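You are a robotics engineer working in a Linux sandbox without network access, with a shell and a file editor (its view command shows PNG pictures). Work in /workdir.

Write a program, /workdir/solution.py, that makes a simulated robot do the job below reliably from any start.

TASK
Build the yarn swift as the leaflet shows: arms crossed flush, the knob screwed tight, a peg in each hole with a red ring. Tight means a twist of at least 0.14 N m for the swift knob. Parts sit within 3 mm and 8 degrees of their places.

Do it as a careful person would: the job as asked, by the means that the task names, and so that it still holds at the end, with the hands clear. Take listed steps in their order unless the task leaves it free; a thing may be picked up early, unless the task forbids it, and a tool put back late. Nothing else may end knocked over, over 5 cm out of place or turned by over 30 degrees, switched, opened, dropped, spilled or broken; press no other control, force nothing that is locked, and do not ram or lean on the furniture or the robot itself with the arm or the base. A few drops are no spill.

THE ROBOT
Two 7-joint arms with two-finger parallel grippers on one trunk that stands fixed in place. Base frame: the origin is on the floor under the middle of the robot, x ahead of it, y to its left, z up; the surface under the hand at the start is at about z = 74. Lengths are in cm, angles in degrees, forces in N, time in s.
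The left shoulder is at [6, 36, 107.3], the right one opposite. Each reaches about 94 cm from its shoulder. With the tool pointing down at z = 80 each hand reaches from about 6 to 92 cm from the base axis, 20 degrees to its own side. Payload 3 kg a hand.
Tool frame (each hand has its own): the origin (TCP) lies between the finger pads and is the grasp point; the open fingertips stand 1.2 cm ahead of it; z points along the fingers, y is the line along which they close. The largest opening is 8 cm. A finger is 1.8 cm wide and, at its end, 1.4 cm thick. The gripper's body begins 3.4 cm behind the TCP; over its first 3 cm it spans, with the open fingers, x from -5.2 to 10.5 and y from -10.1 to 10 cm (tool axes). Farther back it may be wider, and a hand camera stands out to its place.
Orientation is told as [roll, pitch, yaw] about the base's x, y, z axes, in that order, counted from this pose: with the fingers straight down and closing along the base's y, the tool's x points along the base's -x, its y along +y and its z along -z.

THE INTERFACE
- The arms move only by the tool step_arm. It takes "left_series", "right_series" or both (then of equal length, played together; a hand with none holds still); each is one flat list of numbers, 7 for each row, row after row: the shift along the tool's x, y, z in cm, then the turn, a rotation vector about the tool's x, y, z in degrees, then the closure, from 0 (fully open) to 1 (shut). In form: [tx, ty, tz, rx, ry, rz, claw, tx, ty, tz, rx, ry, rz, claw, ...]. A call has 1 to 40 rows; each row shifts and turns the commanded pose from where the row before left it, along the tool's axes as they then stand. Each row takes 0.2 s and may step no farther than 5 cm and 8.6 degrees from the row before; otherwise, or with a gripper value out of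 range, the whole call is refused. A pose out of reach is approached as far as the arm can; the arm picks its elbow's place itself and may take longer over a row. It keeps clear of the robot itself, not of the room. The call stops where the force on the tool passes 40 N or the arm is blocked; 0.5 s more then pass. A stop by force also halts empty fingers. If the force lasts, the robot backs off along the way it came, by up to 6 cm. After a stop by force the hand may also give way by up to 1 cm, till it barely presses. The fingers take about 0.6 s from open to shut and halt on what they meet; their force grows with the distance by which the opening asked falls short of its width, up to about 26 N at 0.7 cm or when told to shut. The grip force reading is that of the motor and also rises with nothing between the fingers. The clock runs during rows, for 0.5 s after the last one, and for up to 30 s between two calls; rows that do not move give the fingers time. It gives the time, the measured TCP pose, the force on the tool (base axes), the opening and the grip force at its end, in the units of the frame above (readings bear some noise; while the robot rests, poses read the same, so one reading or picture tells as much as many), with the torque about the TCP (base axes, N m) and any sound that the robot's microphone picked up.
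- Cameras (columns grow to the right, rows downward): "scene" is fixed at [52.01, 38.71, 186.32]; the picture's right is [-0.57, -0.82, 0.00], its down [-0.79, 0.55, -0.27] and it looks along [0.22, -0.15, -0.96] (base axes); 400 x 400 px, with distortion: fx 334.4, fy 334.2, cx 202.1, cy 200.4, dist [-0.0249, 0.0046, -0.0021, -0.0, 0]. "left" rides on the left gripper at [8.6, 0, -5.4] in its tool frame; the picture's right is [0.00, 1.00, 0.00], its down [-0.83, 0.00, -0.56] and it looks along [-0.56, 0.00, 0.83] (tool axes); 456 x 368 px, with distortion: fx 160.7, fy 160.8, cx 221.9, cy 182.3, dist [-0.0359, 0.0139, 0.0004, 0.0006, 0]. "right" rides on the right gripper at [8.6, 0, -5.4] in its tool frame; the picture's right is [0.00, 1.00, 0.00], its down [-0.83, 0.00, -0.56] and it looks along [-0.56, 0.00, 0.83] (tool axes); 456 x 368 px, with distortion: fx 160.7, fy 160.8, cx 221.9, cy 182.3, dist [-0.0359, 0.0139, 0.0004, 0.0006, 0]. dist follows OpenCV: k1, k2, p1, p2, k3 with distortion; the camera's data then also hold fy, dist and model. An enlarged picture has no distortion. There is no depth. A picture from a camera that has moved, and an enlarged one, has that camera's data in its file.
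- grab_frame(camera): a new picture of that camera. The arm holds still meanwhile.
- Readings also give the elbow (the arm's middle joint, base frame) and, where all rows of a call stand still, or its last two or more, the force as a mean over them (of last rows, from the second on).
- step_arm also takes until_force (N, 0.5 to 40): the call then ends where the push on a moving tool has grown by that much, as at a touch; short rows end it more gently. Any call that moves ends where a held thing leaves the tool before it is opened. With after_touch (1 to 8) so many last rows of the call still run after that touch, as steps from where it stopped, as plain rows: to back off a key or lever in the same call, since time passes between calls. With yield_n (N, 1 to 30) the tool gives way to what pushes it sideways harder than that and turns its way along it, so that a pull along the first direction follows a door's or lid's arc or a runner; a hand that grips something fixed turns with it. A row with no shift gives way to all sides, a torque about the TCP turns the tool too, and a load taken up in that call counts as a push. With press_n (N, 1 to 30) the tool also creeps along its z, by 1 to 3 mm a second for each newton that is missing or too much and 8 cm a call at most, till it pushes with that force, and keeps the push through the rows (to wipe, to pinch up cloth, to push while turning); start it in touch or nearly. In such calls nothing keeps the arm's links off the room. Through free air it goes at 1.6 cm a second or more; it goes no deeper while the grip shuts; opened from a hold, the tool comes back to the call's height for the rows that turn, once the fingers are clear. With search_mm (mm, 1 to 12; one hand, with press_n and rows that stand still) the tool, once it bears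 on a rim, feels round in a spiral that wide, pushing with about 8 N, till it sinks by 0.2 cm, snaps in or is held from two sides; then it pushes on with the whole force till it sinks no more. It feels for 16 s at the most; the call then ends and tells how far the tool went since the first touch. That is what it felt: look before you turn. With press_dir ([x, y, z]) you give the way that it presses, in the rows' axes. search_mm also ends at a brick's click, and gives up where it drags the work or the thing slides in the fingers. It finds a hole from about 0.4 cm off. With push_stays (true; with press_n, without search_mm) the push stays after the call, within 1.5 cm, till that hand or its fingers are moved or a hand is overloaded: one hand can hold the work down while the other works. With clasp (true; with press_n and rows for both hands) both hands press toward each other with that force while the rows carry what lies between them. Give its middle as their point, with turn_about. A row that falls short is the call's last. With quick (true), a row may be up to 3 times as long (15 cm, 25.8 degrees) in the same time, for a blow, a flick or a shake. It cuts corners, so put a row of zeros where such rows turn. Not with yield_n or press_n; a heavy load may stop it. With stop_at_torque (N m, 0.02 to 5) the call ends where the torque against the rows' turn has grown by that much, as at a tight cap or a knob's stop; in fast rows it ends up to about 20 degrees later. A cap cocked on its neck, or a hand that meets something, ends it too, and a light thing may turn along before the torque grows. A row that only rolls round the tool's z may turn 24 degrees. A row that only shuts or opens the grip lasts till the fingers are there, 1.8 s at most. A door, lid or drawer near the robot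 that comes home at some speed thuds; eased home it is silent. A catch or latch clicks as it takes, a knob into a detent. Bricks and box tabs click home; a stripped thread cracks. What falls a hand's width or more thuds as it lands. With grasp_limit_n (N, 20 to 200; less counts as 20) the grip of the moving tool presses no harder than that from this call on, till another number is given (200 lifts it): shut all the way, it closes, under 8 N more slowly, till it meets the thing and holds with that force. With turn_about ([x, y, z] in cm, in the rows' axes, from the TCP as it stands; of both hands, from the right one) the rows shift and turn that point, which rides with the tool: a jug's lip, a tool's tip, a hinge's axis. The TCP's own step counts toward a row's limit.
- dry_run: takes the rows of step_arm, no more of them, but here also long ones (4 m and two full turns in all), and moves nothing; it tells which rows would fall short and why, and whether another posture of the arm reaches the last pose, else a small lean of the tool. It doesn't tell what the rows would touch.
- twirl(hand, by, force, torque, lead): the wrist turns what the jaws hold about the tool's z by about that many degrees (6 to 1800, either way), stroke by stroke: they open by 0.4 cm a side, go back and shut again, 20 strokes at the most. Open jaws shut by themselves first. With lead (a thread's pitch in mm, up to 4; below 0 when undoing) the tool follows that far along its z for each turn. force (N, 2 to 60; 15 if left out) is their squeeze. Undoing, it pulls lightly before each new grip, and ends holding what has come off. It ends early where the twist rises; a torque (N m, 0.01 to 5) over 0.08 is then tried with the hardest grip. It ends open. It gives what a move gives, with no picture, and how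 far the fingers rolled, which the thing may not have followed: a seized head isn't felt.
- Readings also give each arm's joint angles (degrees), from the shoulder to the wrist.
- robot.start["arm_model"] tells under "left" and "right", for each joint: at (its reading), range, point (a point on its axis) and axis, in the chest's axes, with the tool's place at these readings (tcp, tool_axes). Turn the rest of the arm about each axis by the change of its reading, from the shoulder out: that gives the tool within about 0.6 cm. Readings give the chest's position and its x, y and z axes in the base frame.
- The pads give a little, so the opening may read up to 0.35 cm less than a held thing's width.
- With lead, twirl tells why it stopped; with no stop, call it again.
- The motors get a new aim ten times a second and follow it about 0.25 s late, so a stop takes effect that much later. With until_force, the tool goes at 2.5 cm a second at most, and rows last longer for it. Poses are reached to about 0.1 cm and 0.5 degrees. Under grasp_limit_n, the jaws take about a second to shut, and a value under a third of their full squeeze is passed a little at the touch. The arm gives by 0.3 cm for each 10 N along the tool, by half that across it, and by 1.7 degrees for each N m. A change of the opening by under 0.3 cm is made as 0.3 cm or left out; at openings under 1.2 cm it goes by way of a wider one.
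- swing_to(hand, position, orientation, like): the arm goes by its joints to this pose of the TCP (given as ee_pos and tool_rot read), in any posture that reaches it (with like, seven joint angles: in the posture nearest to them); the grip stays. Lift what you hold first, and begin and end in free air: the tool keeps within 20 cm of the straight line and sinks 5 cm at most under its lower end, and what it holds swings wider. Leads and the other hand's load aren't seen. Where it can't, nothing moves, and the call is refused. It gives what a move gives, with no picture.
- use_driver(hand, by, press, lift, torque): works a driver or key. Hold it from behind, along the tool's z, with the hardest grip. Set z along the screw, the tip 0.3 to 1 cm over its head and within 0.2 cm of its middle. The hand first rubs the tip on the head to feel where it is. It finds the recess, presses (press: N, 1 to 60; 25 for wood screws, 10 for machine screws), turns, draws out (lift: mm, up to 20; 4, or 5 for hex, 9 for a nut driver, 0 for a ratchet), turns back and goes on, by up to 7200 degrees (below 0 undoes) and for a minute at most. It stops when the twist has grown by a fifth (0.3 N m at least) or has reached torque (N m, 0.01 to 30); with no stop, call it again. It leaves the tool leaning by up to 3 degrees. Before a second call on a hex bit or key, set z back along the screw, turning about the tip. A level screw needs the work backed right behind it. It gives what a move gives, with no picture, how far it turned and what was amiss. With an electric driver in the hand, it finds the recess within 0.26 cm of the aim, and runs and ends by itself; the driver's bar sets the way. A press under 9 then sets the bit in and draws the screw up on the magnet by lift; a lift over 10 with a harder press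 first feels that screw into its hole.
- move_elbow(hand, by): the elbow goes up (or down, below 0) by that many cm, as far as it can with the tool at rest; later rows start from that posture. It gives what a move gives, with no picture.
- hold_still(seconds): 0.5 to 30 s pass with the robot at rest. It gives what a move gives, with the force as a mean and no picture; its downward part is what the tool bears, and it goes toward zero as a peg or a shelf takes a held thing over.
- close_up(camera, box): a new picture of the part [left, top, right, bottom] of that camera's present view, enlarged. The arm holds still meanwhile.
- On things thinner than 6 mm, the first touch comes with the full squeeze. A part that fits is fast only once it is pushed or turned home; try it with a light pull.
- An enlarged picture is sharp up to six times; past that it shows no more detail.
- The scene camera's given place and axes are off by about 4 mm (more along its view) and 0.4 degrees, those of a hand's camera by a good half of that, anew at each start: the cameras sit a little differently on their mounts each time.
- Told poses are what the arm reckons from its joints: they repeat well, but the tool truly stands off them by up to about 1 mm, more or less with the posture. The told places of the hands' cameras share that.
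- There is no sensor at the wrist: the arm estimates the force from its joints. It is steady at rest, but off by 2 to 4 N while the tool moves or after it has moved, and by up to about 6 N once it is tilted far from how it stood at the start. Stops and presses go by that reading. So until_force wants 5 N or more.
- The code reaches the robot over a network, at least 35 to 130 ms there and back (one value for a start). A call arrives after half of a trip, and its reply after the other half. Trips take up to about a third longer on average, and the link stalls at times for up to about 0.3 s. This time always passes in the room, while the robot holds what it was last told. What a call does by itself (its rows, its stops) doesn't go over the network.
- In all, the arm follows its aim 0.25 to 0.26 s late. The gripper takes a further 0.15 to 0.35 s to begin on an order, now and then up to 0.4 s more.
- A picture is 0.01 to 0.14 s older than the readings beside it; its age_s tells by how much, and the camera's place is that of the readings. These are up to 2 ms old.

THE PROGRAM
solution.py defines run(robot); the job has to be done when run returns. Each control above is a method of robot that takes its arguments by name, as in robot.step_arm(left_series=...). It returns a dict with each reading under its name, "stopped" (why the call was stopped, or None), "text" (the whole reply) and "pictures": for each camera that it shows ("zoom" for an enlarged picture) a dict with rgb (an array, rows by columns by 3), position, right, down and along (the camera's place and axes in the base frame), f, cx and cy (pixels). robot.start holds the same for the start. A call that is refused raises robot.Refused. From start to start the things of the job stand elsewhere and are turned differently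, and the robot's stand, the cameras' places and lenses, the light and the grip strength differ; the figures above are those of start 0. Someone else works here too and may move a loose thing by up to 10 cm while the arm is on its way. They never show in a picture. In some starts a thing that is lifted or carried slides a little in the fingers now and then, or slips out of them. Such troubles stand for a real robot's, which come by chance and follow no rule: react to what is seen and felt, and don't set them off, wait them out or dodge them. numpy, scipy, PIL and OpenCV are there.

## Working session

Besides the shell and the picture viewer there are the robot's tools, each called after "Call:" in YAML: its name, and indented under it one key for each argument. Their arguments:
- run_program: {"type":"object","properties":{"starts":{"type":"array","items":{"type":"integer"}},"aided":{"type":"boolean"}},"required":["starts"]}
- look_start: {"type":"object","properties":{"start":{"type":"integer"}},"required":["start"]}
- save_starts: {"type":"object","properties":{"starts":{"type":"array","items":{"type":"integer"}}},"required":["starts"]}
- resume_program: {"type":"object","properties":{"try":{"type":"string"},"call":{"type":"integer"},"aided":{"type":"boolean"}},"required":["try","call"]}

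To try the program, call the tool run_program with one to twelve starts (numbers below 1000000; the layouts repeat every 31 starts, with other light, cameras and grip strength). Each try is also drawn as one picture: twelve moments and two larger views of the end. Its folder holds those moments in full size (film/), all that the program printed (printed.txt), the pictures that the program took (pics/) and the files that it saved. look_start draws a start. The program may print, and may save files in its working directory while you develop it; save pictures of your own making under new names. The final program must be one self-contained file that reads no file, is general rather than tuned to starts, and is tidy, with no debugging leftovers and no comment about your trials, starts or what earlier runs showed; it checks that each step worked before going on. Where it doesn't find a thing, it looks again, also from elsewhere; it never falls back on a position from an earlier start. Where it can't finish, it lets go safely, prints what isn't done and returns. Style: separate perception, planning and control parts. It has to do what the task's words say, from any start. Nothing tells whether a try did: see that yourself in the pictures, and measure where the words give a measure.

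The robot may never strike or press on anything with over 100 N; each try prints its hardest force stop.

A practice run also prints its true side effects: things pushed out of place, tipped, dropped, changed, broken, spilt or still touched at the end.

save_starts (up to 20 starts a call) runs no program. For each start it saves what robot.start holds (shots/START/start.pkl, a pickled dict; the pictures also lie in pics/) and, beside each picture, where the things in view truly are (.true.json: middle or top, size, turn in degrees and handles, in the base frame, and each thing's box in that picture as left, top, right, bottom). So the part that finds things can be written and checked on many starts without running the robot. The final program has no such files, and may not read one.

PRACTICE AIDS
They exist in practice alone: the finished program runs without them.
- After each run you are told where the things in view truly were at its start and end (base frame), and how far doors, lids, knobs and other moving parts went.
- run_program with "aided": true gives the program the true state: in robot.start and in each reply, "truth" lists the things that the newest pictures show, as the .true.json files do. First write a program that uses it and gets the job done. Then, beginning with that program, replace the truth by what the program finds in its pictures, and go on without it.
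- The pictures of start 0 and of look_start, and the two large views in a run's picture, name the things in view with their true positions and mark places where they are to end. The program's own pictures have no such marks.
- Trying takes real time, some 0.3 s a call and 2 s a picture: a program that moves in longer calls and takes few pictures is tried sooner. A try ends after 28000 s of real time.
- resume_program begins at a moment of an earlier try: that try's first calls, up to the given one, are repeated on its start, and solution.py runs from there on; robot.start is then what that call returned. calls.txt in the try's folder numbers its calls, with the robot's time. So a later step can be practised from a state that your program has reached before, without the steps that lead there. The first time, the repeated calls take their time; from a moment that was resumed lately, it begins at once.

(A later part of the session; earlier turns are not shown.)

```bash
cd /workdir && ls -la . src && cat build.sh && wc -l src/* && cat debug.py 2>/dev/null || true; cat solution.py | head -80
```

```text
.:
total 276
drwxr-xr-x  8 agent agent  4096 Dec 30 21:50 .
drwxr-xr-x 22 root  root   4096 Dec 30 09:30 ..
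drwxr-xr-x  2 agent agent  4096 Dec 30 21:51 __pycache__
-rwxr-xr-x  1 agent agent   162 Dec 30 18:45 build.sh
-rw-r--r--  1 agent agent  1950 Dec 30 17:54 bundle.py
-rw-r--r--  1 agent agent   789 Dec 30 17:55 cal3.pkl
-rw-r--r--  1 agent agent  4790 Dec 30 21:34 debug.py
-rw-r--r--  1 agent agent  2215 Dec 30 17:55 dev.py
-rw-r--r--  1 agent agent  1206 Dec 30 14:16 e1.py
-rw-r--r--  1 agent agent  2043 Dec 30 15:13 e10.py
-rw-r--r--  1 agent agent  2491 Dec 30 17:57 e11.py
-rw-r--r--  1 agent agent   485 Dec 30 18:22 e12.py
-rw-r--r--  1 agent agent  1624 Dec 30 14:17 e2.py
-rw-r--r--  1 agent agent  2064 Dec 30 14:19 e3.py
-rw-r--r--  1 agent agent  1018 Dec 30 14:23 e4.py
-rw-r--r--  1 agent agent  1059 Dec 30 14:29 e5.py
-rw-r--r--  1 agent agent  1000 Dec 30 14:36 e6.py
-rw-r--r--  1 agent agent  1205 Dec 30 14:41 e7.py
-rw-r--r--  1 agent agent  1756 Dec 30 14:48 e8.py
-rw-r--r--  1 agent agent   703 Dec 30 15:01 e9.py
-rw-r--r--  1 agent agent 88934 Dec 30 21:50 good_v1.py
-rw-r--r--  1 agent agent   520 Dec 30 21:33 m.py
-rw-r--r--  1 agent agent   707 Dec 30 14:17 mont.py
drwxr-xr-x  2 agent agent  4096 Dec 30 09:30 pics
drwxr-xr-x 64 agent agent  4096 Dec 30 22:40 runs
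drwxr-xr-x 33 agent agent  4096 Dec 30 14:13 shots
-rw-r--r--  1 agent agent   860 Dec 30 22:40 solution.py
drwxr-xr-x  2 agent agent  4096 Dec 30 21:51 src
drwxr-xr-x  3 agent agent  4096 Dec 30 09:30 start0
-rw-r--r--  1 agent agent   533 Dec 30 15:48 t1.py
-rw-r--r--  1 agent agent   817 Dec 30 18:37 t10.py
-rw-r--r--  1 agent agent  2302 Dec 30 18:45 t11.py
-rw-r--r--  1 agent agent  1076 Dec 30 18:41 t12.py
-rw-r--r--  1 agent agent  1394 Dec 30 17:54 t2.py
-rw-r--r--  1 agent agent  2466 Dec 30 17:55 t3.py
-rw-r--r--  1 agent agent  2164 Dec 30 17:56 t4.py
-rw-r--r--  1 agent agent  1333 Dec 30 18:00 t5.py
-rw-r--r--  1 agent agent  1943 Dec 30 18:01 t6.py
-rw-r--r--  1 agent agent  1451 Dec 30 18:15 t7.py
-rw-r--r--  1 agent agent   320 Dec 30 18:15 t8.py
-rw-r--r--  1 agent agent  1112 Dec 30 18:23 t9.py
-rw-r--r--  1 agent agent   624 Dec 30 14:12 t_dump.py
-rw-r--r--  1 agent agent  1010 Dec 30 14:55 t_edge.py
-rw-r--r--  1 agent agent   372 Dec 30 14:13 t_mont.py
-rw-r--r--  1 agent agent   653 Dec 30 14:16 t_mount.py
-rw-r--r--  1 agent agent   611 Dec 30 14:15 t_reach.py
-rw-r--r--  1 agent agent  2848 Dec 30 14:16 xlib.py

src:
total 108
drwxr-xr-x 2 agent agent  4096 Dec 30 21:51 .
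drwxr-xr-x 8 agent agent  4096 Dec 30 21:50 ..
-rw-r--r-- 1 agent agent  2649 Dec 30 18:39 00_base.py
-rw-r--r-- 1 agent agent 12548 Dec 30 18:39 11_fit.py
-rw-r--r-- 1 agent agent  4980 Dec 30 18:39 12_parts.py
-rw-r--r-- 1 agent agent 10923 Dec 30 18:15 13_survey.py
-rw-r--r-- 1 agent agent 10082 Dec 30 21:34 14_observer.py
-rw-r--r-- 1 agent agent 18845 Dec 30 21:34 20_plan.py
-rw-r--r-- 1 agent agent  5566 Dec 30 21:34 30_control.py
-rw-r--r-- 1 agent agent 18551 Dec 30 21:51 40_job.py
#!/bin/bash
cd /workdir; cat src/[0-9]*.py > solution.py; [ "$1" = final ] || cat debug.py >> solution.py; python3 -m py_compile solution.py && wc -l solution.py
   93 src/00_base.py
  259 src/11_fit.py
  108 src/12_parts.py
  213 src/13_survey.py
  204 src/14_observer.py
  380 src/20_plan.py
  137 src/30_control.py
  402 src/40_job.py
 1796 total


# ---------------- development hooks (not part of the final program) ----------------
import pickle as _pk, time as _tm, traceback as _tb
np.set_printoptions(precision=2, suppress=True, linewidth=200)
_S = dict(n=0, calls=0, job=None, last=None)
def _t(): return "[%4d %6.1f]" % (_S["calls"], _S["last"]["time_s"] if _S["last"] else 0)
def _ps(p): return "None" if p is None else "%s y%.1f l%.1f" % (p[:3, 3], yaw_of(p), lean_of(p))
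class _Robot:
    def __init__(s, r): s._r = r; s.start = r.start; s.Refused = r.Refused
    def __getattr__(s, k):
        f = getattr(s._r, k)
        def g(**a):
            r = f(**a); _S["calls"] += 1
            if "time_s" in r: _S["last"] = r
            if r.get("stopped"):
                h = "left" if "left_series" in a else "right"
                print(_t(), "   STOP", r["stopped"][:90], r[h + "_ee_pos"], r[h + "_contact_force"])
            for l in r.get("text", "").split("\n"):
                if "sound" in l or "heard" in l or "thud" in l or "click" in l: print(_t(), "   SOUND", l)
            return r
        return g
_fo = fit_outline
def fit_outline(views, shape, pose, spread):
    m = _fo(views, shape, pose, spread); _S["match"] = (views, shape, m); return m
def _draw(views, shape, m, txt):
    ims = []
    for v in views:
        im = cv2.resize(v.rgb[:, :, ::-1].astype(np.uint8), None, fx=1.5, fy=1.5, interpolation=cv2.INTER_CUBIC)
        for e in m.edges:
            if e.view is v:
                hit = ((np.abs(e.offsets) < 1.5) & (e.weights > 0.4)).any(-1)
                for q, h in zip(e.pixels, hit):
                    cv2.circle(im, (int(round((q[0] + .5) * 1.5 - .5)), int(round((q[1] + .5) * 1.5 - .5))), 1, (0, 255, 0) if h else (255, 0, 255), -1)
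        ims.append(cv2.resize(im, (684, 552)))
    im = np.hstack(ims); cv2.putText(im, txt, (3, 16), 0, .55, (0, 255, 255), 1); return im
def _dump(v): return dict(rgb=v.rgb.astype(np.uint8), focal=v.focal, centre=v.centre, lens=v.lens, camera=v.camera, tool=v.tool, screens=v.screens)
_fit = Observer.fit
def _fit2(self, hand, wide, name, pose, spread, focus=None):
    p = _fit(self, hand, wide, name, pose, spread, focus); views, shape, m = _S["match"]; _S["n"] += 1
    d = inverse(pose) @ m.pose
    txt = "f%03d %s %s%s sup %.2f n%d" % (_S["n"], hand.name[0], "held " * (hand.load == name), name, m.support, m.count)
    print(_t(), "  ", txt, _ps(m.pose), "d", d[:3, 3], Rotation.from_matrix(d[:3, :3]).as_rotvec(degrees=True), "" if p is not None else "FAIL")
    cv2.imwrite("f%03d.jpg" % _S["n"], _draw(views, shape, m, txt), [1, 85])
    if p is None or m.support < 0.75 or _KEEP: _pk.dump(dict(views=[_dump(v) for v in views], name=name, pose=pose, spread=spread, result=m.pose), open("f%03d.pkl" % _S["n"], "wb"))
    return p
Observer.fit = _fit2
_ss = Observer.start_survey
def _ss2(self, views, hands):
    _S["n"] += 1; print(_t(), "survey s%03d" % _S["n"])
    cv2.imwrite("s%03d.jpg" % _S["n"], np.vstack([np.hstack([v.rgb[:, :, ::-1] for v in views[k:k + 2]]) for k in range(0, len(views), 2)]).astype(np.uint8))
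    _pk.dump(dict(views=[_dump(v) for v in views], world=self.world.__dict__), open("s%03d.pkl" % _S["n"], "wb"))
    return _ss(self, views, hands)
Observer.start_survey = _ss2
def _wrap(cls, name, show=lambda s, r, *a: ""):
    if not hasattr(cls, name): return
    f = getattr(cls, name)
    def g(s, *a, **k):
        if cls is Job: print(_t(), name, *[x.name + ":" + str(x.load) if isinstance(x, Hand) else x for x in a if not callable(x) and np.ndim(x) < 2])
        r = f(s, *a, **k); t = show(s, r, *a)
        if t: print(_t(), "   ->", name, t)
        return r
    setattr(cls, name, g)
for _n in ("set_down", "relocate", "thread_on", "start_thread", "screw_down", "plant", "inspect", "look_around", "calibrate", "rake", "drag", "spin"): _wrap(Job, _n)
_wrap(Job, "lower_onto", lambda s, r, *a: str(r))
_wrap(Job, "reach_for", lambda s, r, *a: "%s open %.1f cost %.1f tool %s %s" % (r[0].name, r[1].opening, r[1].cost, r[0].read("ee_pos"), r[0].read("tool_rot")))
_wrap(Observer, "take_stock", lambda s, r, *a: "missing %s " % r + " ".join("%s %s" % (n, p[:3, 3].round(1)) for n, p in s.world.poses.items()))
_wrap(Observer, "calibrate", lambda s, r, h, *a: "%s %s" % ((inverse(h.told_mount) @ h.mount)[:3, 3], Rotation.from_matrix((inverse(h.told_mount) @ h.mount)[:3, :3]).as_rotvec(degrees=True)))
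_wrap(Observer, "depth_in_hole", lambda s, r, *a: "%.2f" % r)
_wrap(Observer, "read_rings", lambda s, r, *a: str(s.world.red))
_wrap(Hand, "wiggle", lambda s, r, *a: str(s.read("ee_pos")))
_wrap(Hand, "close", lambda s, r: "width %.2f" % s.width)
_KEEP = False
_run = run
def run(robot):
    try: _run(_Robot(robot))
    except Exception: _tb.print_exc(file=__import__("sys").stdout)
    print(_t(), "end")
import numpy as np
def run(robot):
    def truth():
        r=robot.grab_frame(camera="right"); t=r["truth"]; o={}
        if not hasattr(truth,'s'): truth.s=1; print(str(t)[:500])
        for it in (t if isinstance(t,list) else t.get("things",[])):
            n=it.get("name","")
            if any(k in n for k in("knob","foot","upper")): o[n.split()[-1] if "upper" not in n else "arm"]=[v for k,v in it.items() if "turn" in k][0]
        return o
    print(truth())
    for push in (0,4,8,12):
        opt=dict(press_n=push,push_stays=True) if push else {}
        if push: robot.step_arm(right_series=[0,0,0,0,0,0,1]*4,**opt)
        for k in range(3):
            r=robot.step_arm(right_series=[0,0,0,0,0,5,1]*4,**opt)
            print(push,r["right_tool_rot"][2],r["right_wrist_torque"][2],r["right_contact_force"][2],r["right_gripper_force"],truth())
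```

```bash
cd /workdir && cat src/00_base.py src/11_fit.py
```

```text
"""Builds the yarn swift: ring, lower arm, upper arm, knob, then four pegs.

The file has four parts: geometry, perception, planning and control, with the
job itself at the end.  Lengths are in cm, angles in degrees, forces in N.
"""
import copy
import itertools
from collections import namedtuple

import cv2
import numpy as np
from scipy.optimize import least_squares
from scipy.spatial.transform import Rotation


class Setback(Exception):
    """Something didn't go as planned; the job looks again and goes on from there."""


# =============================================================================
# Geometry
# =============================================================================

HANDS = ("left", "right")
TOOL_DOWN = np.diag([-1.0, 1.0, -1.0])
UP = np.array([0.0, 0.0, 1.0])


def frame(position=(0, 0, 0), rotation=np.eye(3)):
    """A rigid placement as a 4 x 4 matrix."""
    result = np.eye(4)
    result[:3, :3] = rotation
    result[:3, 3] = position
    return result


def turn(x=0.0, y=0.0, z=0.0):
    """The rotation by these angles about the x, then the y, then the z axis."""
    return Rotation.from_euler("xyz", [x, y, z], degrees=True).as_matrix()


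def nudge(change):
    """The placement for a shift and a rotation vector, six numbers in all."""
    return frame(change[:3], Rotation.from_rotvec(np.radians(change[3:])).as_matrix())


def inverse(pose):
    return frame(-pose[:3, :3].T @ pose[:3, 3], pose[:3, :3].T)


def carry(pose, points):
    """Points given in the frame of `pose`, in the frame that holds `pose`."""
    return np.asarray(points, float) @ pose[:3, :3].T + pose[:3, 3]


def shifted(pose, shift):
    return frame(pose[:3, 3] + shift, pose[:3, :3])


def level(position, yaw=0.0):
    return frame(position, turn(z=yaw))


def tool_pose(position, yaw, tilt=0.0):
    """A hand that points down; with a tilt above 0 its fingers lean along the yaw."""
    return frame(position, turn(0.0, -tilt, yaw) @ TOOL_DOWN)


def heading(yaw):
    return np.array([np.cos(np.radians(yaw)), np.sin(np.radians(yaw)), 0.0])


def azimuth(vector):
    return np.degrees(np.arctan2(vector[1], vector[0]))


def yaw_of(pose):
    """The turn about the vertical, for parts and for hands that point down."""
    return azimuth(pose[:3, 1]) - 90.0


def lean_of(pose):
    """The angle between a part's z axis and the vertical."""
    return np.degrees(np.arccos(np.clip(pose[2, 2], -1.0, 1.0)))


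def wrapped(angle, period=360.0):
    return (angle + period / 2) % period - period / 2


def gap(a, b):
    """The level distance between two points."""
    return float(np.hypot(a[0] - b[0], a[1] - b[1]))


# =============================================================================
# Perception: pictures, outlines of the parts, and fitting one to the other
# =============================================================================

OPPONENT = np.array([[0.40, 0.45, 0.15], [1.0, -1.0, 0.0], [0.4, 0.4, -0.8]], np.float32)


def pierced(eye, points, boxes):
    """Which sight lines from `eye` to the points pass through one of the boxes."""
    rays = points - eye
    rays = np.where(np.abs(rays) < 1e-9, 1e-9, rays)[..., None, :]
    a, b = (boxes[:, 0] - eye) / rays, (boxes[:, 1] - eye) / rays
    enter, leave = np.minimum(a, b).max(-1), np.maximum(a, b).min(-1)
    return ((enter < leave) & (enter < 1.0) & (leave > 0.0)).any(-1)


class View:
    """A picture with its camera and with the boxes that are known to hide things in it."""

    def __init__(self, picture, camera, tool=None, screens=()):
        self.rgb = np.asarray(picture["rgb"], np.float32)
        self.colour = cv2.GaussianBlur(self.rgb @ OPPONENT.T, (0, 0), 0.7)
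        self.size = np.array(self.rgb.shape[1::-1])
        self.focal = np.array([picture["f"], picture.get("fy", picture["f"])])
        self.centre = np.array([picture["cx"], picture["cy"]])
        self.lens = np.array(picture.get("dist", np.zeros(5)), float)
        self.camera, self.tool, self.screens = camera, tool, list(screens)

    @property
    def eye(self):
        return self.camera[:3, 3]

    def behind(self, screens):
        """The same view, with further things that hide part of it."""
        view = copy.copy(self)
        view.screens = self.screens + list(screens)
        return view

    def project(self, points, camera=None):
        local = carry(inverse(self.camera if camera is None else camera), points)
        depth = np.maximum(local[..., 2], 1e-3)
        x, y = np.clip(local[..., 0] / depth, -3, 3), np.clip(local[..., 1] / depth, -3, 3)
        k1, k2, p1, p2, k3 = self.lens
        r2 = x * x + y * y
        gain = 1 + r2 * (k1 + r2 * (k2 + r2 * k3))
        bent = np.stack([x * gain + 2 * p1 * x * y + p2 * (r2 + 2 * x * x),
                         y * gain + 2 * p2 * x * y + p1 * (r2 + 2 * y * y)], -1)
        return bent * self.focal + self.centre

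    def unscreened(self, points):
        clear = np.ones(points.shape[:-1], bool)
        for pose, boxes in self.screens:
            back = inverse(pose)
            clear &= ~pierced(carry(back, self.eye), carry(back, points), boxes)
        return clear

    def sees(self, points):
        pixels = self.project(points)
        return ((pixels > 3) & (pixels < self.size - 4)).all(-1) & self.unscreened(points)

    @staticmethod
    def sample(image, pixels):
        """Bilinear samples of an image at an array of pixels."""
        flat = pixels.reshape(-1, 2).astype(np.float32)
        rows = -(-len(flat) // 1000)
        grid = np.resize(flat, (rows, 1000, 2))
        values = cv2.remap(image, grid, None, cv2.INTER_LINEAR, borderMode=cv2.BORDER_REPLICATE)
        return values.reshape((rows * 1000,) + image.shape[2:])[:len(flat)].reshape(
            pixels.shape[:-1] + image.shape[2:])


def circle(radius, centre, spacing):
    """Points and tangents round a level circle."""
    count = int(np.clip(2 * np.pi * radius / spacing, 24, 96))
    angles = np.arange(count) * 2 * np.pi / count
    outward = np.stack([np.cos(angles), np.sin(angles), 0 * angles], -1)
    return np.asarray(centre) + radius * outward, np.cross(UP, outward)


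def line(start, end, spacing):
    """Points and tangents along a straight edge."""
    start, end = np.asarray(start, float), np.asarray(end, float)
    length = np.linalg.norm(end - start)
    count = max(int(round(length / spacing)), 1)
    shares = (np.arange(count)[:, None] + 0.5) / count
    return start + shares * (end - start), np.tile((end - start) / length, (count, 1))


def joined(pieces):
    return np.vstack([p[0] for p in pieces]), np.vstack([p[1] for p in pieces])


class Turned:
    """A round part, given by its profile (radius, height) from the bottom to the top.

    `creases` are the corners of the profile that show as lines on the part, and
    `marks` are further circles on faces that look up.
    """

    def __init__(self, profile, creases=(), marks=(), spacing=0.15):
        self.profile = np.array(profile, float)
        self.creases, self.marks, self.spacing = creases, marks, spacing

    def radius_at(self, heights):
        radii, levels = self.profile.T
        return np.interp(heights, levels + 1e-6 * np.arange(len(levels)), radii, left=0, right=0)

    def outline(self, eye):
        steps = np.diff(self.profile, axis=0)
        normals = np.stack([steps[:, 1], -steps[:, 0]], -1) / np.hypot(*steps.T)[:, None]
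        pieces = [circle(r, (0, 0, z), self.spacing) for r, z in self.marks if eye[2] > z]
        for (r, z), (dr, dz), (nr, nz) in zip(self.profile, steps, normals):
            cosine = (r - nz * (eye[2] - z) / nr) / np.hypot(*eye[:2]) if nr > 1e-6 else 2.0
            if abs(cosine) < 1:
                for side in (-1, 1):
                    out = heading(azimuth(eye) + side * np.degrees(np.arccos(cosine)))
                    pieces.append(line(r * out + z * UP, (r + dr) * out + (z + dz) * UP, self.spacing))
        for index in range(1, len(self.profile) - 1):
            r, z = self.profile[index]
            points, tangents = circle(r, (0, 0, z), self.spacing)
            outward = np.cross(tangents, UP)
            below, above = (((nr * outward + nz * UP) * (eye - points)).sum(-1) > 0
                            for nr, nz in normals[index - 1:index + 1])
            shown = (below != above) | (below & above & (index in self.creases))
            pieces.append((points[shown], tangents[shown]))
        points, tangents = joined(pieces)
        rays = (eye - points) / np.linalg.norm(eye - points, axis=-1, keepdims=True)
        walk = points[:, None] + np.geomspace(0.06, 9.0, 28)[:, None] * rays[:, None]
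        covered = (np.hypot(walk[..., 0], walk[..., 1]) < self.radius_at(walk[..., 2]) - 0.02).any(-1)
        return points[~covered], tangents[~covered]


class Blocks:
    """A part made of boxes, with its edges and the circles on the faces that look up."""

    def __init__(self, boxes, edges, marks):
        self.boxes = np.array(boxes, float)
        self.points, self.tangents = joined([line(a, b, 0.3) for a, b in edges]
                                            + [circle(r, at, 0.25) for r, at in marks])

    def outline(self, eye):
        shown = ~pierced(eye, self.points, self.boxes + np.array([[0.01], [-0.01]]))
        return self.points[shown], self.tangents[shown]


Edges = namedtuple("Edges", "view points pixels normals offsets weights")
Match = namedtuple("Match", "pose support count edges")


def trace_edges(view, shape, pose, reach):
    """The strongest steps of colour across a shape's outline, up to `reach` cm beside it."""
    points, tangents = shape.outline(carry(inverse(pose), view.eye))
    seen = view.sees(carry(pose, points))
    points, tangents = points[seen], tangents[seen]
    if len(points) < 6:
        return None
    placed = carry(pose, points)
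    pixels = view.project(placed)
    along = view.project(carry(pose, points + 0.01 * tangents)) - pixels
    along /= np.maximum(np.linalg.norm(along, axis=-1, keepdims=True), 1e-9)
    normals = along[:, ::-1] * [-1, 1]
    scale = view.focal[0] / np.median(np.linalg.norm(placed - view.eye, axis=-1))
    span = int(np.clip(reach * scale, 5, 70)) + 2
    across = pixels[:, None] + np.arange(-span, span + 1)[:, None] * normals[:, None]
    strip = np.mean([view.sample(view.colour, across + k * along[:, None]) for k in (-1.5, 0, 1.5)], 0)
    slope = np.linalg.norm(strip[:, 2:] - strip[:, :-2], axis=-1)
    before, here, after = slope[:, :-2], slope[:, 1:-1], slope[:, 2:]
    grain = np.clip(np.percentile(slope, 25), 0.8, 3.0)
    peaks = np.where((here >= before) & (here > after), here, 0.0)
    best = np.argsort(-peaks, axis=1)[:, :6]
    fine = 0.5 * (before - after) / np.minimum(before - 2 * here + after, -1e-6)
    height = np.take_along_axis(peaks, best, 1)
    offsets = best - (span - 2) + np.clip(np.take_along_axis(fine, best, 1), -0.5, 0.5)
    clear = height ** 4 / (height ** 4 + (3.5 * grain) ** 4)
    weights = clear * (0.5 + 0.5 * height / np.maximum(height[:, :1], 1e-6))
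    return Edges(view, points, pixels, normals, offsets, weights)


def edge_slopes(edges, pose, spread):
    """How far each point moves across the outline for each change in `spread`."""
    columns = []
    for change in np.diag(spread)[spread > 0]:
        moved = edges.view.project(carry(pose @ nudge(0.01 * change), edges.points))
        columns.append(100 * ((moved - edges.pixels) * edges.normals).sum(-1))
    return np.stack(columns, -1)


def best_change(slopes, offsets, weights, start, guesses):
    """The change, in units of the spread, that lays most of the outline on edges."""
    def agreement(changes, width):
        misses = offsets - (changes @ slopes.T)[..., None]
        return weights * np.exp(-0.5 * (misses / width) ** 2)

    freedom = slopes.shape[1]
    changes = np.zeros((1, freedom))
    width = 2.0
    if guesses:
        changes = np.vstack([changes, np.random.default_rng(0).uniform(-1, 1, (guesses, freedom))])
        width = max(np.sqrt((slopes ** 2).sum(-1).mean()) / 6, 1.5)
        changes = changes[np.argsort(-agreement(changes, width).max(-1).sum(-1))[:24]]
    for width in np.geomspace(width, 0.8, 8):
        votes = agreement(changes, width)
        trust = votes.max(-1) / width ** 2
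        aims = offsets[np.arange(len(offsets)), votes.argmax(-1)]
        normal = np.einsum("hn,ni,nj->hij", trust, slopes, slopes) + 4 * np.eye(freedom)
        changes = np.linalg.solve(normal, ((trust * aims) @ slopes - 4 * start)[..., None])[..., 0]
    merit = agreement(changes, 1.0).max(-1).sum(-1) - 2 * ((changes + start) ** 2).sum(-1)
    return changes[np.argmax(merit)]


def fit_outline(views, shape, pose, spread):
    """Moves a shape from `pose` till its outline lies on the edges in the views.

    `spread` tells how far it may be off along and about its own axes.  The
    support of the match is the share of the outline that found an edge.
    """
    spread = np.array(spread, float)
    free = spread > 0
    gone = np.zeros(free.sum())
    for share, guesses in ((1.0, 500), (0.4, 200), (0.1, 0), (0.1, 0), (0.0, 0)):
        reach = share * (1.3 * spread[:3].max() + 0.1 * spread[3:].max())
        found = [e for e in (trace_edges(v, shape, pose, reach) for v in views) if e]
        if not found:
            return Match(pose, 0.0, 0, [])
        offsets, weights = np.vstack([e.offsets for e in found]), np.vstack([e.weights for e in found])
        if share:
            scale = share if guesses else 1.0
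            slopes = np.vstack([edge_slopes(e, pose, spread * scale) for e in found])
            step = best_change(slopes, offsets, weights, gone * scale, guesses) * scale
            change = np.zeros(6)
            change[free] = step * spread[free]
            pose, gone = pose @ nudge(change), gone + step
    hits = ((np.abs(offsets) < 1.5) & (weights > 0.4)).any(-1)
    return Match(pose, float(hits.mean()), len(hits), found)


def fit_mount(matches, mount, pose):
    """The camera's place on the hand that agrees best with several views of one still thing."""
    sightings = []
    for edges in (e for match in matches for e in match.edges):
        nearest = np.argmax(edges.weights * (np.abs(edges.offsets) < 1.5), axis=1)[:, None]
        offset, weight = (np.take_along_axis(a, nearest, 1)[:, 0] for a in (edges.offsets, edges.weights))
        good = (np.abs(offset) < 1.5) & (weight > 0.4)
        sightings.append((edges.view, edges.points[good], edges.normals[good],
                          edges.pixels[good] + offset[good, None] * edges.normals[good]))

    def placed(values):
        return mount @ nudge(values[:6]), pose @ nudge(np.r_[values[6:8], 0, 0, 0, values[8]])

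    def misses(values):
        new_mount, new_pose = placed(values)
        rows = [((view.project(carry(new_pose, points), view.tool @ new_mount) - pixels) * normals).sum(-1)
                for view, points, normals, pixels in sightings]
        return np.concatenate(rows + [values * [2, 2, 2, 4, 4, 4, 0, 0, 0.1]])

    result = least_squares(misses, np.zeros(9), loss="soft_l1", f_scale=0.7)
    return placed(result.x) + (float(np.median(np.abs(result.fun))),)
```

```bash
cd /workdir && cat src/12_parts.py src/13_survey.py
```

```text
# =============================================================================
# Perception: the parts of the kit, each with its origin in the middle of its underside
# =============================================================================

TABLE = 74.0
HUB_TOP, SPINDLE_TOP = 4.0, 8.4
ARM_LENGTH, ARM_WIDTH, ARM_HEIGHT = 35.0, 3.4, 2.0
HOLE_RADII = (8.5, 12.0, 15.5)
PEG_LENGTH, TENON = 10.8, 1.5
RACK_HEIGHT, RACK_HOLES = 2.0, (-7.5, -2.5, 2.5, 7.5)
ARMS = ("lower arm", "upper arm")
PEGS = ("peg 1", "peg 2", "peg 3", "peg 4")
SEAT = {"ring": 4.0, "lower arm": 5.0, "upper arm": 5.0, "knob": 7.2}

Part = namedtuple("Part", "shape boxes balls")


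def box(half_x, half_y, bottom, top):
    return [(-half_x, -half_y, bottom), (half_x, half_y, top)]


def balls(xs, ys, zs, radius):
    return np.array([(x, y, z, radius) for x in xs for y in ys for z in zs])


def ball_ring(ring_radius, z, radius):
    points, _ = circle(ring_radius, (0, 0, z), radius)
    return np.c_[points, np.full(len(points), radius)]


def block(half_x, half_y, top):
    corners = itertools.product((-half_x, half_x), (-half_y, half_y), (0, top))
    edges = [(a, b) for a, b in itertools.combinations(corners, 2) if np.count_nonzero(np.subtract(a, b)) == 1]
    return Blocks([box(half_x, half_y, 0, top)], edges, [])


def swift_arm(notch_up):
    end, side, notch, top = ARM_LENGTH / 2, ARM_WIDTH / 2, 1.75, ARM_HEIGHT
    cut, whole = (top, 0.0) if notch_up else (0.0, top)
    boxes = [[(-end, -side, 0), (-notch, side, top)], [(notch, -side, 0), (end, side, top)],
             box(notch + 0.1, side, *sorted((whole, top / 2)))]
    flank = [(-end, whole), (end, whole), (end, cut), (notch, cut), (notch, top / 2),
             (-notch, top / 2), (-notch, cut), (-end, cut)]
    edges = []
    for (x, z), (x2, z2) in zip(flank, flank[1:] + flank[:1]):
        edges += [((x, y, z), (x2, y, z2)) for y in (-side, side)] + [((x, -side, z), (x, side, z))]
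    marks = [(0.445, (0, 0, top / 2 if notch_up else top))]
    for x, radius in itertools.product(HOLE_RADII, (1.04, 0.642, 0.525)):
        marks += [(radius, (way * x, 0, top + 0.02)) for way in (-1, 1)]
    return Part(Blocks(boxes, edges, marks), np.array(boxes),
                balls(np.linspace(-16.6, 16.6, 29), (-0.75, 0.75), (1.0,), 1.15))


PARTS = {
    "foot": Part(
        Turned([(0, 0), (7.78, 0), (7.95, 0.28), (7.95, 1.61), (7.36, 2.0), (3.4, 2.0), (2.2, 3.0),
                (2.2, HUB_TOP), (0.392, HUB_TOP), (0.392, 7.27), (0.4, 7.28), (0.4, 8.26),
                (0.298, 8.42), (0, 8.42)], creases=(7, 8, 9, 12), spacing=0.2),
        np.array([box(7.4, 3.1, 0, 2), box(3.1, 7.4, 0, 2), box(5.7, 5.7, 0, 2),
                  box(2.0, 2.0, 2, HUB_TOP), box(0.4, 0.4, HUB_TOP, SPINDLE_TOP)]),
        np.vstack([ball_ring(r, 1.0, 1.1) for r in (7.0, 5.3, 3.6)] + [ball_ring(1.3, 3.0, 1.1),
                  balls((0,), (0,), np.arange(4.4, 8.1, 0.6), 0.45)])),
    "ring": Part(
        Turned([(0, 0), (1.5, 0), (1.5, 1.0), (0, 1.0)], creases=(2,), marks=[(0.427, 1.0)], spacing=0.1),
        np.array([box(1.55, 0.9, 0, 1), box(0.9, 1.55, 0, 1), box(1.3, 1.3, 0, 1)]),
        ball_ring(1.0, 0.5, 0.65)),
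    "lower arm": swift_arm(notch_up=True),
    "upper arm": swift_arm(notch_up=False),
    "knob": Part(
        Turned([(0, 0), (1.094, 0), (1.094, 0.62), (1.682, 1.12), (1.682, 2.07), (1.5, 2.31), (0, 2.6)],
               spacing=0.1),
        np.array([box(1.75, 1.0, 1.0, 2.5), box(1.0, 1.75, 1.0, 2.5), box(1.45, 1.45, 1.0, 2.5),
                  box(1.1, 1.1, 0, 1.0)]),
        np.vstack([ball_ring(0.7, 1.55, 1.1), balls((0,), (0,), (0.7,), 1.2)])),
    "peg": Part(
        Turned([(0, 0), (0.35, 0), (0.498, 0.22), (0.498, TENON), (0.795, TENON), (0.795, 2.2),
                (0.648, 3.0), (0.648, 9.2), (0.89, 10.0), (0.6, PEG_LENGTH), (0, PEG_LENGTH)], spacing=0.12),
        np.array([box(0.55, 0.55, 0, TENON), box(0.85, 0.85, TENON, PEG_LENGTH)]),
        balls((0,), (0,), np.linspace(0.7, 9.95, 13), 0.9)),
    "rack": Part(block(10.0, 2.21, RACK_HEIGHT), np.array([box(10.0, 2.21, 0, RACK_HEIGHT)]),
                 balls(np.linspace(-9, 9, 16), (-1.25, 0.0, 1.25), (1.0,), 1.15)),
}


def kind_of(name):
    return "peg" if name in PEGS else name


def part_of(name):
    return PARTS[kind_of(name)]


def placed_balls(name, pose):
    own = part_of(name).balls
    return np.c_[carry(pose, own[:, :3]), own[:, 3]]


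def hand_screens(opening):
    """The boxes of the fingers and of the gripper's body that hide things from its camera."""
    half = opening / 2
    boxes = [[(-3.0, -10.5, -9.0), (2.3, 10.5, -3.65)]]
    for near, far, wide, back, front in ((-0.1, 1.55, 1.0, -1.0, 1.3), (0.5, 2.2, 1.15, -2.0, -0.6),
                                         (0.6, 3.0, 1.25, -3.7, -1.8)):
        boxes.append([(-wide, half + near, back), (wide, half + far, front)])
        boxes.append([(-wide, -half - far, back), (wide, -half - near, front)])
    return np.array(boxes)


# =============================================================================
# Perception: finding things on the table
# =============================================================================

CELL = 0.5
GRID = np.stack(np.meshgrid(np.arange(40, 112, CELL), np.arange(-70, 100, CELL), indexing="ij"), -1)


def ramp(values, low, high):
    return np.clip((values - low) / (high - low), 0.0, 1.0)


def kernel(inside, size):
    """A filter that averages over the cells for which inside(x, y) holds."""
    x, y = np.meshgrid(*[np.arange(-size, size + CELL / 2, CELL)] * 2, indexing="ij")
    return inside(x, y).astype(np.float32)


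def ring_kernel(inner, outer):
    return kernel(lambda x, y: (np.hypot(x, y) >= inner) & (np.hypot(x, y) <= outer), np.ceil(outer))


def bar_kernels(length, width, yaw):
    """Filters for a bar that lies at this yaw, and for the margin round it."""
    along = heading(yaw)

    def within(x, y, margin):
        return ((np.abs(x * along[0] + y * along[1]) <= length / 2 + margin)
                & (np.abs(y * along[0] - x * along[1]) <= width / 2 + margin))

    size = np.ceil(length / 2 + 3.5)
    return (kernel(lambda x, y: within(x, y, -0.2), size),
            kernel(lambda x, y: within(x, y, 2.6) & ~within(x, y, 1.0), size))


class Survey:
    """Maps of the table from a few views, and the search for each kind of part in them.

    The table's top is green; wood and brass are warmer, and the leaflet is white.
    """

    def __init__(self, views):
        self.views = views
        self.tints = [self.tint(view) for view in views]
        self.solid = [ramp(t[..., 0], 0.06, 0.14) for t in self.tints]
        self.warm = [s * ramp(t[..., 0] - t[..., 1], 0.12, 0.25) for s, t in zip(self.solid, self.tints)]
        self.known = [np.zeros(s.shape, np.uint8) for s in self.solid]
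        green = np.nan_to_num(1 - self.plan(self.solid, 0.0)).max(0) > 0.7
        green &= np.nanmin(np.nan_to_num(np.abs(self.plan([t[..., 1] for t in self.tints], 0.0)), nan=1), 0) < 0.1
        green = cv2.morphologyEx(green.astype(np.uint8), cv2.MORPH_OPEN, np.ones((5, 5), np.uint8))
        contours, _ = cv2.findContours(green, cv2.RETR_EXTERNAL, cv2.CHAIN_APPROX_SIMPLE)
        self.top = np.zeros_like(green)
        if contours:
            cv2.fillConvexPoly(self.top, cv2.convexHull(max(contours, key=cv2.contourArea)), 1)

    @staticmethod
    def tint(view):
        """Redness, blueness and brightness against the table; NaN where the hand is in the way."""
        logs = np.log(cv2.GaussianBlur(view.rgb, (0, 0), 0.7) + 6)
        tint = np.dstack([logs[..., 0] - logs[..., 1], logs[..., 2] - logs[..., 1], logs[..., 1]])
        columns, rows = np.meshgrid(np.arange(0, view.size[0], 4), np.arange(0, view.size[1], 4))
        rays = np.dstack([(np.dstack([columns, rows]) - view.centre) / view.focal, np.ones(rows.shape)])
        clear = view.unscreened(carry(view.camera, 20 * rays)).astype(np.uint8)
        clear = cv2.resize(cv2.erode(clear, np.ones((3, 3), np.uint8)), tuple(int(s) for s in view.size))
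        clear[[0, -1]] = clear[:, [0, -1]] = 0
        greenish = (clear > 0) & (tint[..., 0] < -0.05) & (tint[..., 1] < 0.03) & (tint[..., 2] > 3.6)
        if greenish.any():
            tint -= np.median(tint[greenish], 0)
        tint[clear == 0] = np.nan
        return tint

    def read(self, images, points):
        return np.array([view.sample(image, view.project(points)) for view, image in zip(self.views, images)])

    def plan(self, images, height):
        """Each view's image as it falls on the level plane at this height over the table."""
        return self.read(images, np.dstack([GRID, np.full(GRID.shape[:2], TABLE + height)]))

    def explain(self, spheres):
        """Takes things that are already known out of the search."""
        for view, known in zip(self.views, self.known):
            depths = carry(inverse(view.camera), spheres[:, :3])[:, 2]
            for pixel, radius, depth in zip(view.project(spheres[:, :3]), spheres[:, 3], depths):
                if depth > 3:
                    size = view.focal[0] * (radius + 0.35) / depth + 1
                    cv2.circle(known, (int(round(pixel[0])), int(round(pixel[1]))), int(round(size)), 1, -1)

    def open_images(self, images):
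        """The images with NaN wherever a known thing is seen."""
        copies = [image.astype(np.float32) for image in images]
        for image, known in zip(copies, self.known):
            image[known > 0] = np.nan
        return copies

    def evidence(self, images, height):
        """The weighted sum of the views at a height, and the sum of the weights."""
        maps = self.plan(self.open_images(images), height)
        nearness = [np.minimum(1, 1600 / (((GRID - v.eye[:2]) ** 2).sum(-1) + (v.eye[2] - TABLE) ** 2)) ** 2
                    for v in self.views]
        weights = np.isfinite(maps) * np.array(nearness)
        return (np.nan_to_num(maps) * weights).sum(0).astype(np.float32), weights.sum(0).astype(np.float32)

    def contrast(self, inner, outer, body, margin):
        """How much more of the body than of its margin is filled, at each place."""
        def share(evidence, window, doubt):
            total, weight = (cv2.filter2D(e, -1, window / window.sum()) for e in evidence)
            return total / (weight + doubt)
        return (share(inner, body, 0.04) - share(outer, margin, 0.01)) * self.top

    @staticmethod
    def peaks(score, least, apart, count):
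        """The best places in a map, as (score, cell)."""
        score, found = score.copy(), []
        while len(found) < count and score.max() > least:
            cell = np.unravel_index(score.argmax(), score.shape)
            found.append((float(score[cell]), cell))
            score[np.linalg.norm(GRID - GRID[cell], axis=-1) < apart] = 0
        return found

    def refine(self, name, pose, spread):
        """Fits a part's outline in the two views that are nearest to it."""
        views = sorted((v for v in self.views if v.sees(pose[None, :3, 3] + UP)[0]),
                       key=lambda v: gap(v.eye, pose[:3, 3]))
        return fit_outline(views[:2], part_of(name).shape, pose, spread)

    def discs(self, radius, height, least, count):
        score = self.contrast(self.evidence(self.warm, height), self.evidence(self.solid, height),
                              ring_kernel(0, 0.85 * radius), ring_kernel(radius + 1.0, radius + 2.2))
        return [(value, level((*GRID[cell], TABLE))) for value, cell in self.peaks(score, least, 2 * radius, count)]

    def bars(self, length, width, height, least, count):
        warm, solid = self.evidence(self.warm, height), self.evidence(self.solid, height)
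        yaws = np.arange(0, 180, 4 if length > 20 else 10)
        scores = np.array([self.contrast(warm, solid, *bar_kernels(length, width, yaw)) for yaw in yaws])
        best, found = scores.max(0), []
        for _ in range(count):
            for value, cell in self.peaks(best, least, 1, 1):
                pose = level((*GRID[cell], TABLE), yaws[scores[(slice(None),) + cell].argmax()])
                found.append(pose)
                local = np.abs((GRID - GRID[cell]) @ pose[:2, :2])
                best[(local[..., 0] < length) & (local[..., 1] < width)] = 0
        return found

    def tint_at(self, points):
        values = self.read(self.open_images(self.tints), np.asarray(points, float)).reshape(-1, 3)
        values = values[np.isfinite(values[:, 0]) & (values[:, 0] > 0.1)]
        return np.median(values, 0) if len(values) else np.zeros(3)

    def find_foot(self):
        for _, pose in self.discs(8.0, 1.5, 0.45, 1):
            return self.refine("foot", pose, (1.2, 1.2, 0, 0, 0, 0)).pose
        return None

    def find_arms(self, names):
        """The arms that lie on the table; the upper one is the redder and darker of the two."""
        found = []
        for pose in self.bars(ARM_LENGTH, ARM_WIDTH, 1.2, 0.5, len(names)):
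            red, _, bright = self.tint_at(carry(pose, [(x, 0, ARM_HEIGHT) for x in (-6, -5, -4, 4, 5, 6)]))
            found.append((red - bright, pose))
        found.sort(key=lambda item: item[0])
        if len(found) < len(names):
            names = [ARMS[int(shade > 0.15)] for shade, _ in found]
        poses = {}
        for name, (_, pose) in zip(names, found):
            pose = self.refine(name, pose, (2.0, 0.8, 0, 0, 0, 3)).pose
            poses[name] = self.refine(name, pose, (0.6, 0.4, 0, 0, 0, 1)).pose
        return poses

    def find_rack(self):
        for pose in self.bars(20.0, 4.4, 1.3, 0.4, 1):
            pose = self.refine("rack", pose, (1.5, 1.2, 0, 0, 0, 6)).pose
            return self.refine("rack", pose, (0.5, 0.5, 0, 0, 0, 2)).pose
        return None

    def peg_stands(self, pose):
        """Whether a peg stands at this place."""
        shaft = carry(pose, [(0, 0, z) for z in np.arange(4.0, 10.5, 0.5)])
        wide = [cv2.dilate(np.nan_to_num(w), np.ones((3, 3), np.uint8)) + 0 * w for w in self.warm]
        values = self.read(wide, shaft)
        return np.isfinite(values).any() and np.nanmean(values) > 0.7

    def find_small_parts(self, names):
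        """The ring and the knob; the ring is the yellower and brighter of the two."""
        spots = [(value, pose) for value, pose in self.discs(1.6, 1.1, 0.35, len(names))]
        shades = []
        for _, pose in spots:
            red, blue, bright = self.tint_at(carry(pose, circle(0.9, UP, 1.0)[0]))
            shades.append(bright - blue - red)
        order = np.argsort(shades)[::-1]
        if len(spots) < len(names):
            names = ["ring" if shades[i] > -0.15 else "knob" for i in order]
        return {name: self.refine(name, spots[i][1], (1.0, 0.8, 0, 0, 0, 0)).pose
                for name, i in zip(names, order)}

    def find_backdrop(self):
        """Balls that cover the leaflet, which stands at the back and leans away."""
        pale = [s - w for s, w in zip(self.solid, self.warm)]
        maps = self.plan(self.solid, 0.0)
        covered = (np.nan_to_num(maps, nan=1).min(0) > 0.5) & (np.nan_to_num(self.plan(pale, 0.0)).max(0) > 0.5)
        covered = cv2.morphologyEx(covered.astype(np.uint8), cv2.MORPH_CLOSE, np.ones((3, 3), np.uint8))
        contours, _ = cv2.findContours(covered & self.top, cv2.RETR_EXTERNAL, cv2.CHAIN_APPROX_SIMPLE)
        covered[:] = 0
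        for contour in contours:
            if cv2.contourArea(contour) * CELL ** 2 > 40:
                cv2.fillConvexPoly(covered, cv2.convexHull(contour), 1)
        spheres = [np.zeros((0, 4))]
        for column in np.flatnonzero(covered.any(0))[::3]:
            x, y = GRID[covered[:, column].argmax(), column]
            rise = np.arange(0, 28, 1.8)
            spheres.append(np.c_[x + 1.2 + rise * 0.35, np.full(len(rise), y), TABLE + rise, np.full(len(rise), 1.4)])
        return np.vstack(spheres)
```

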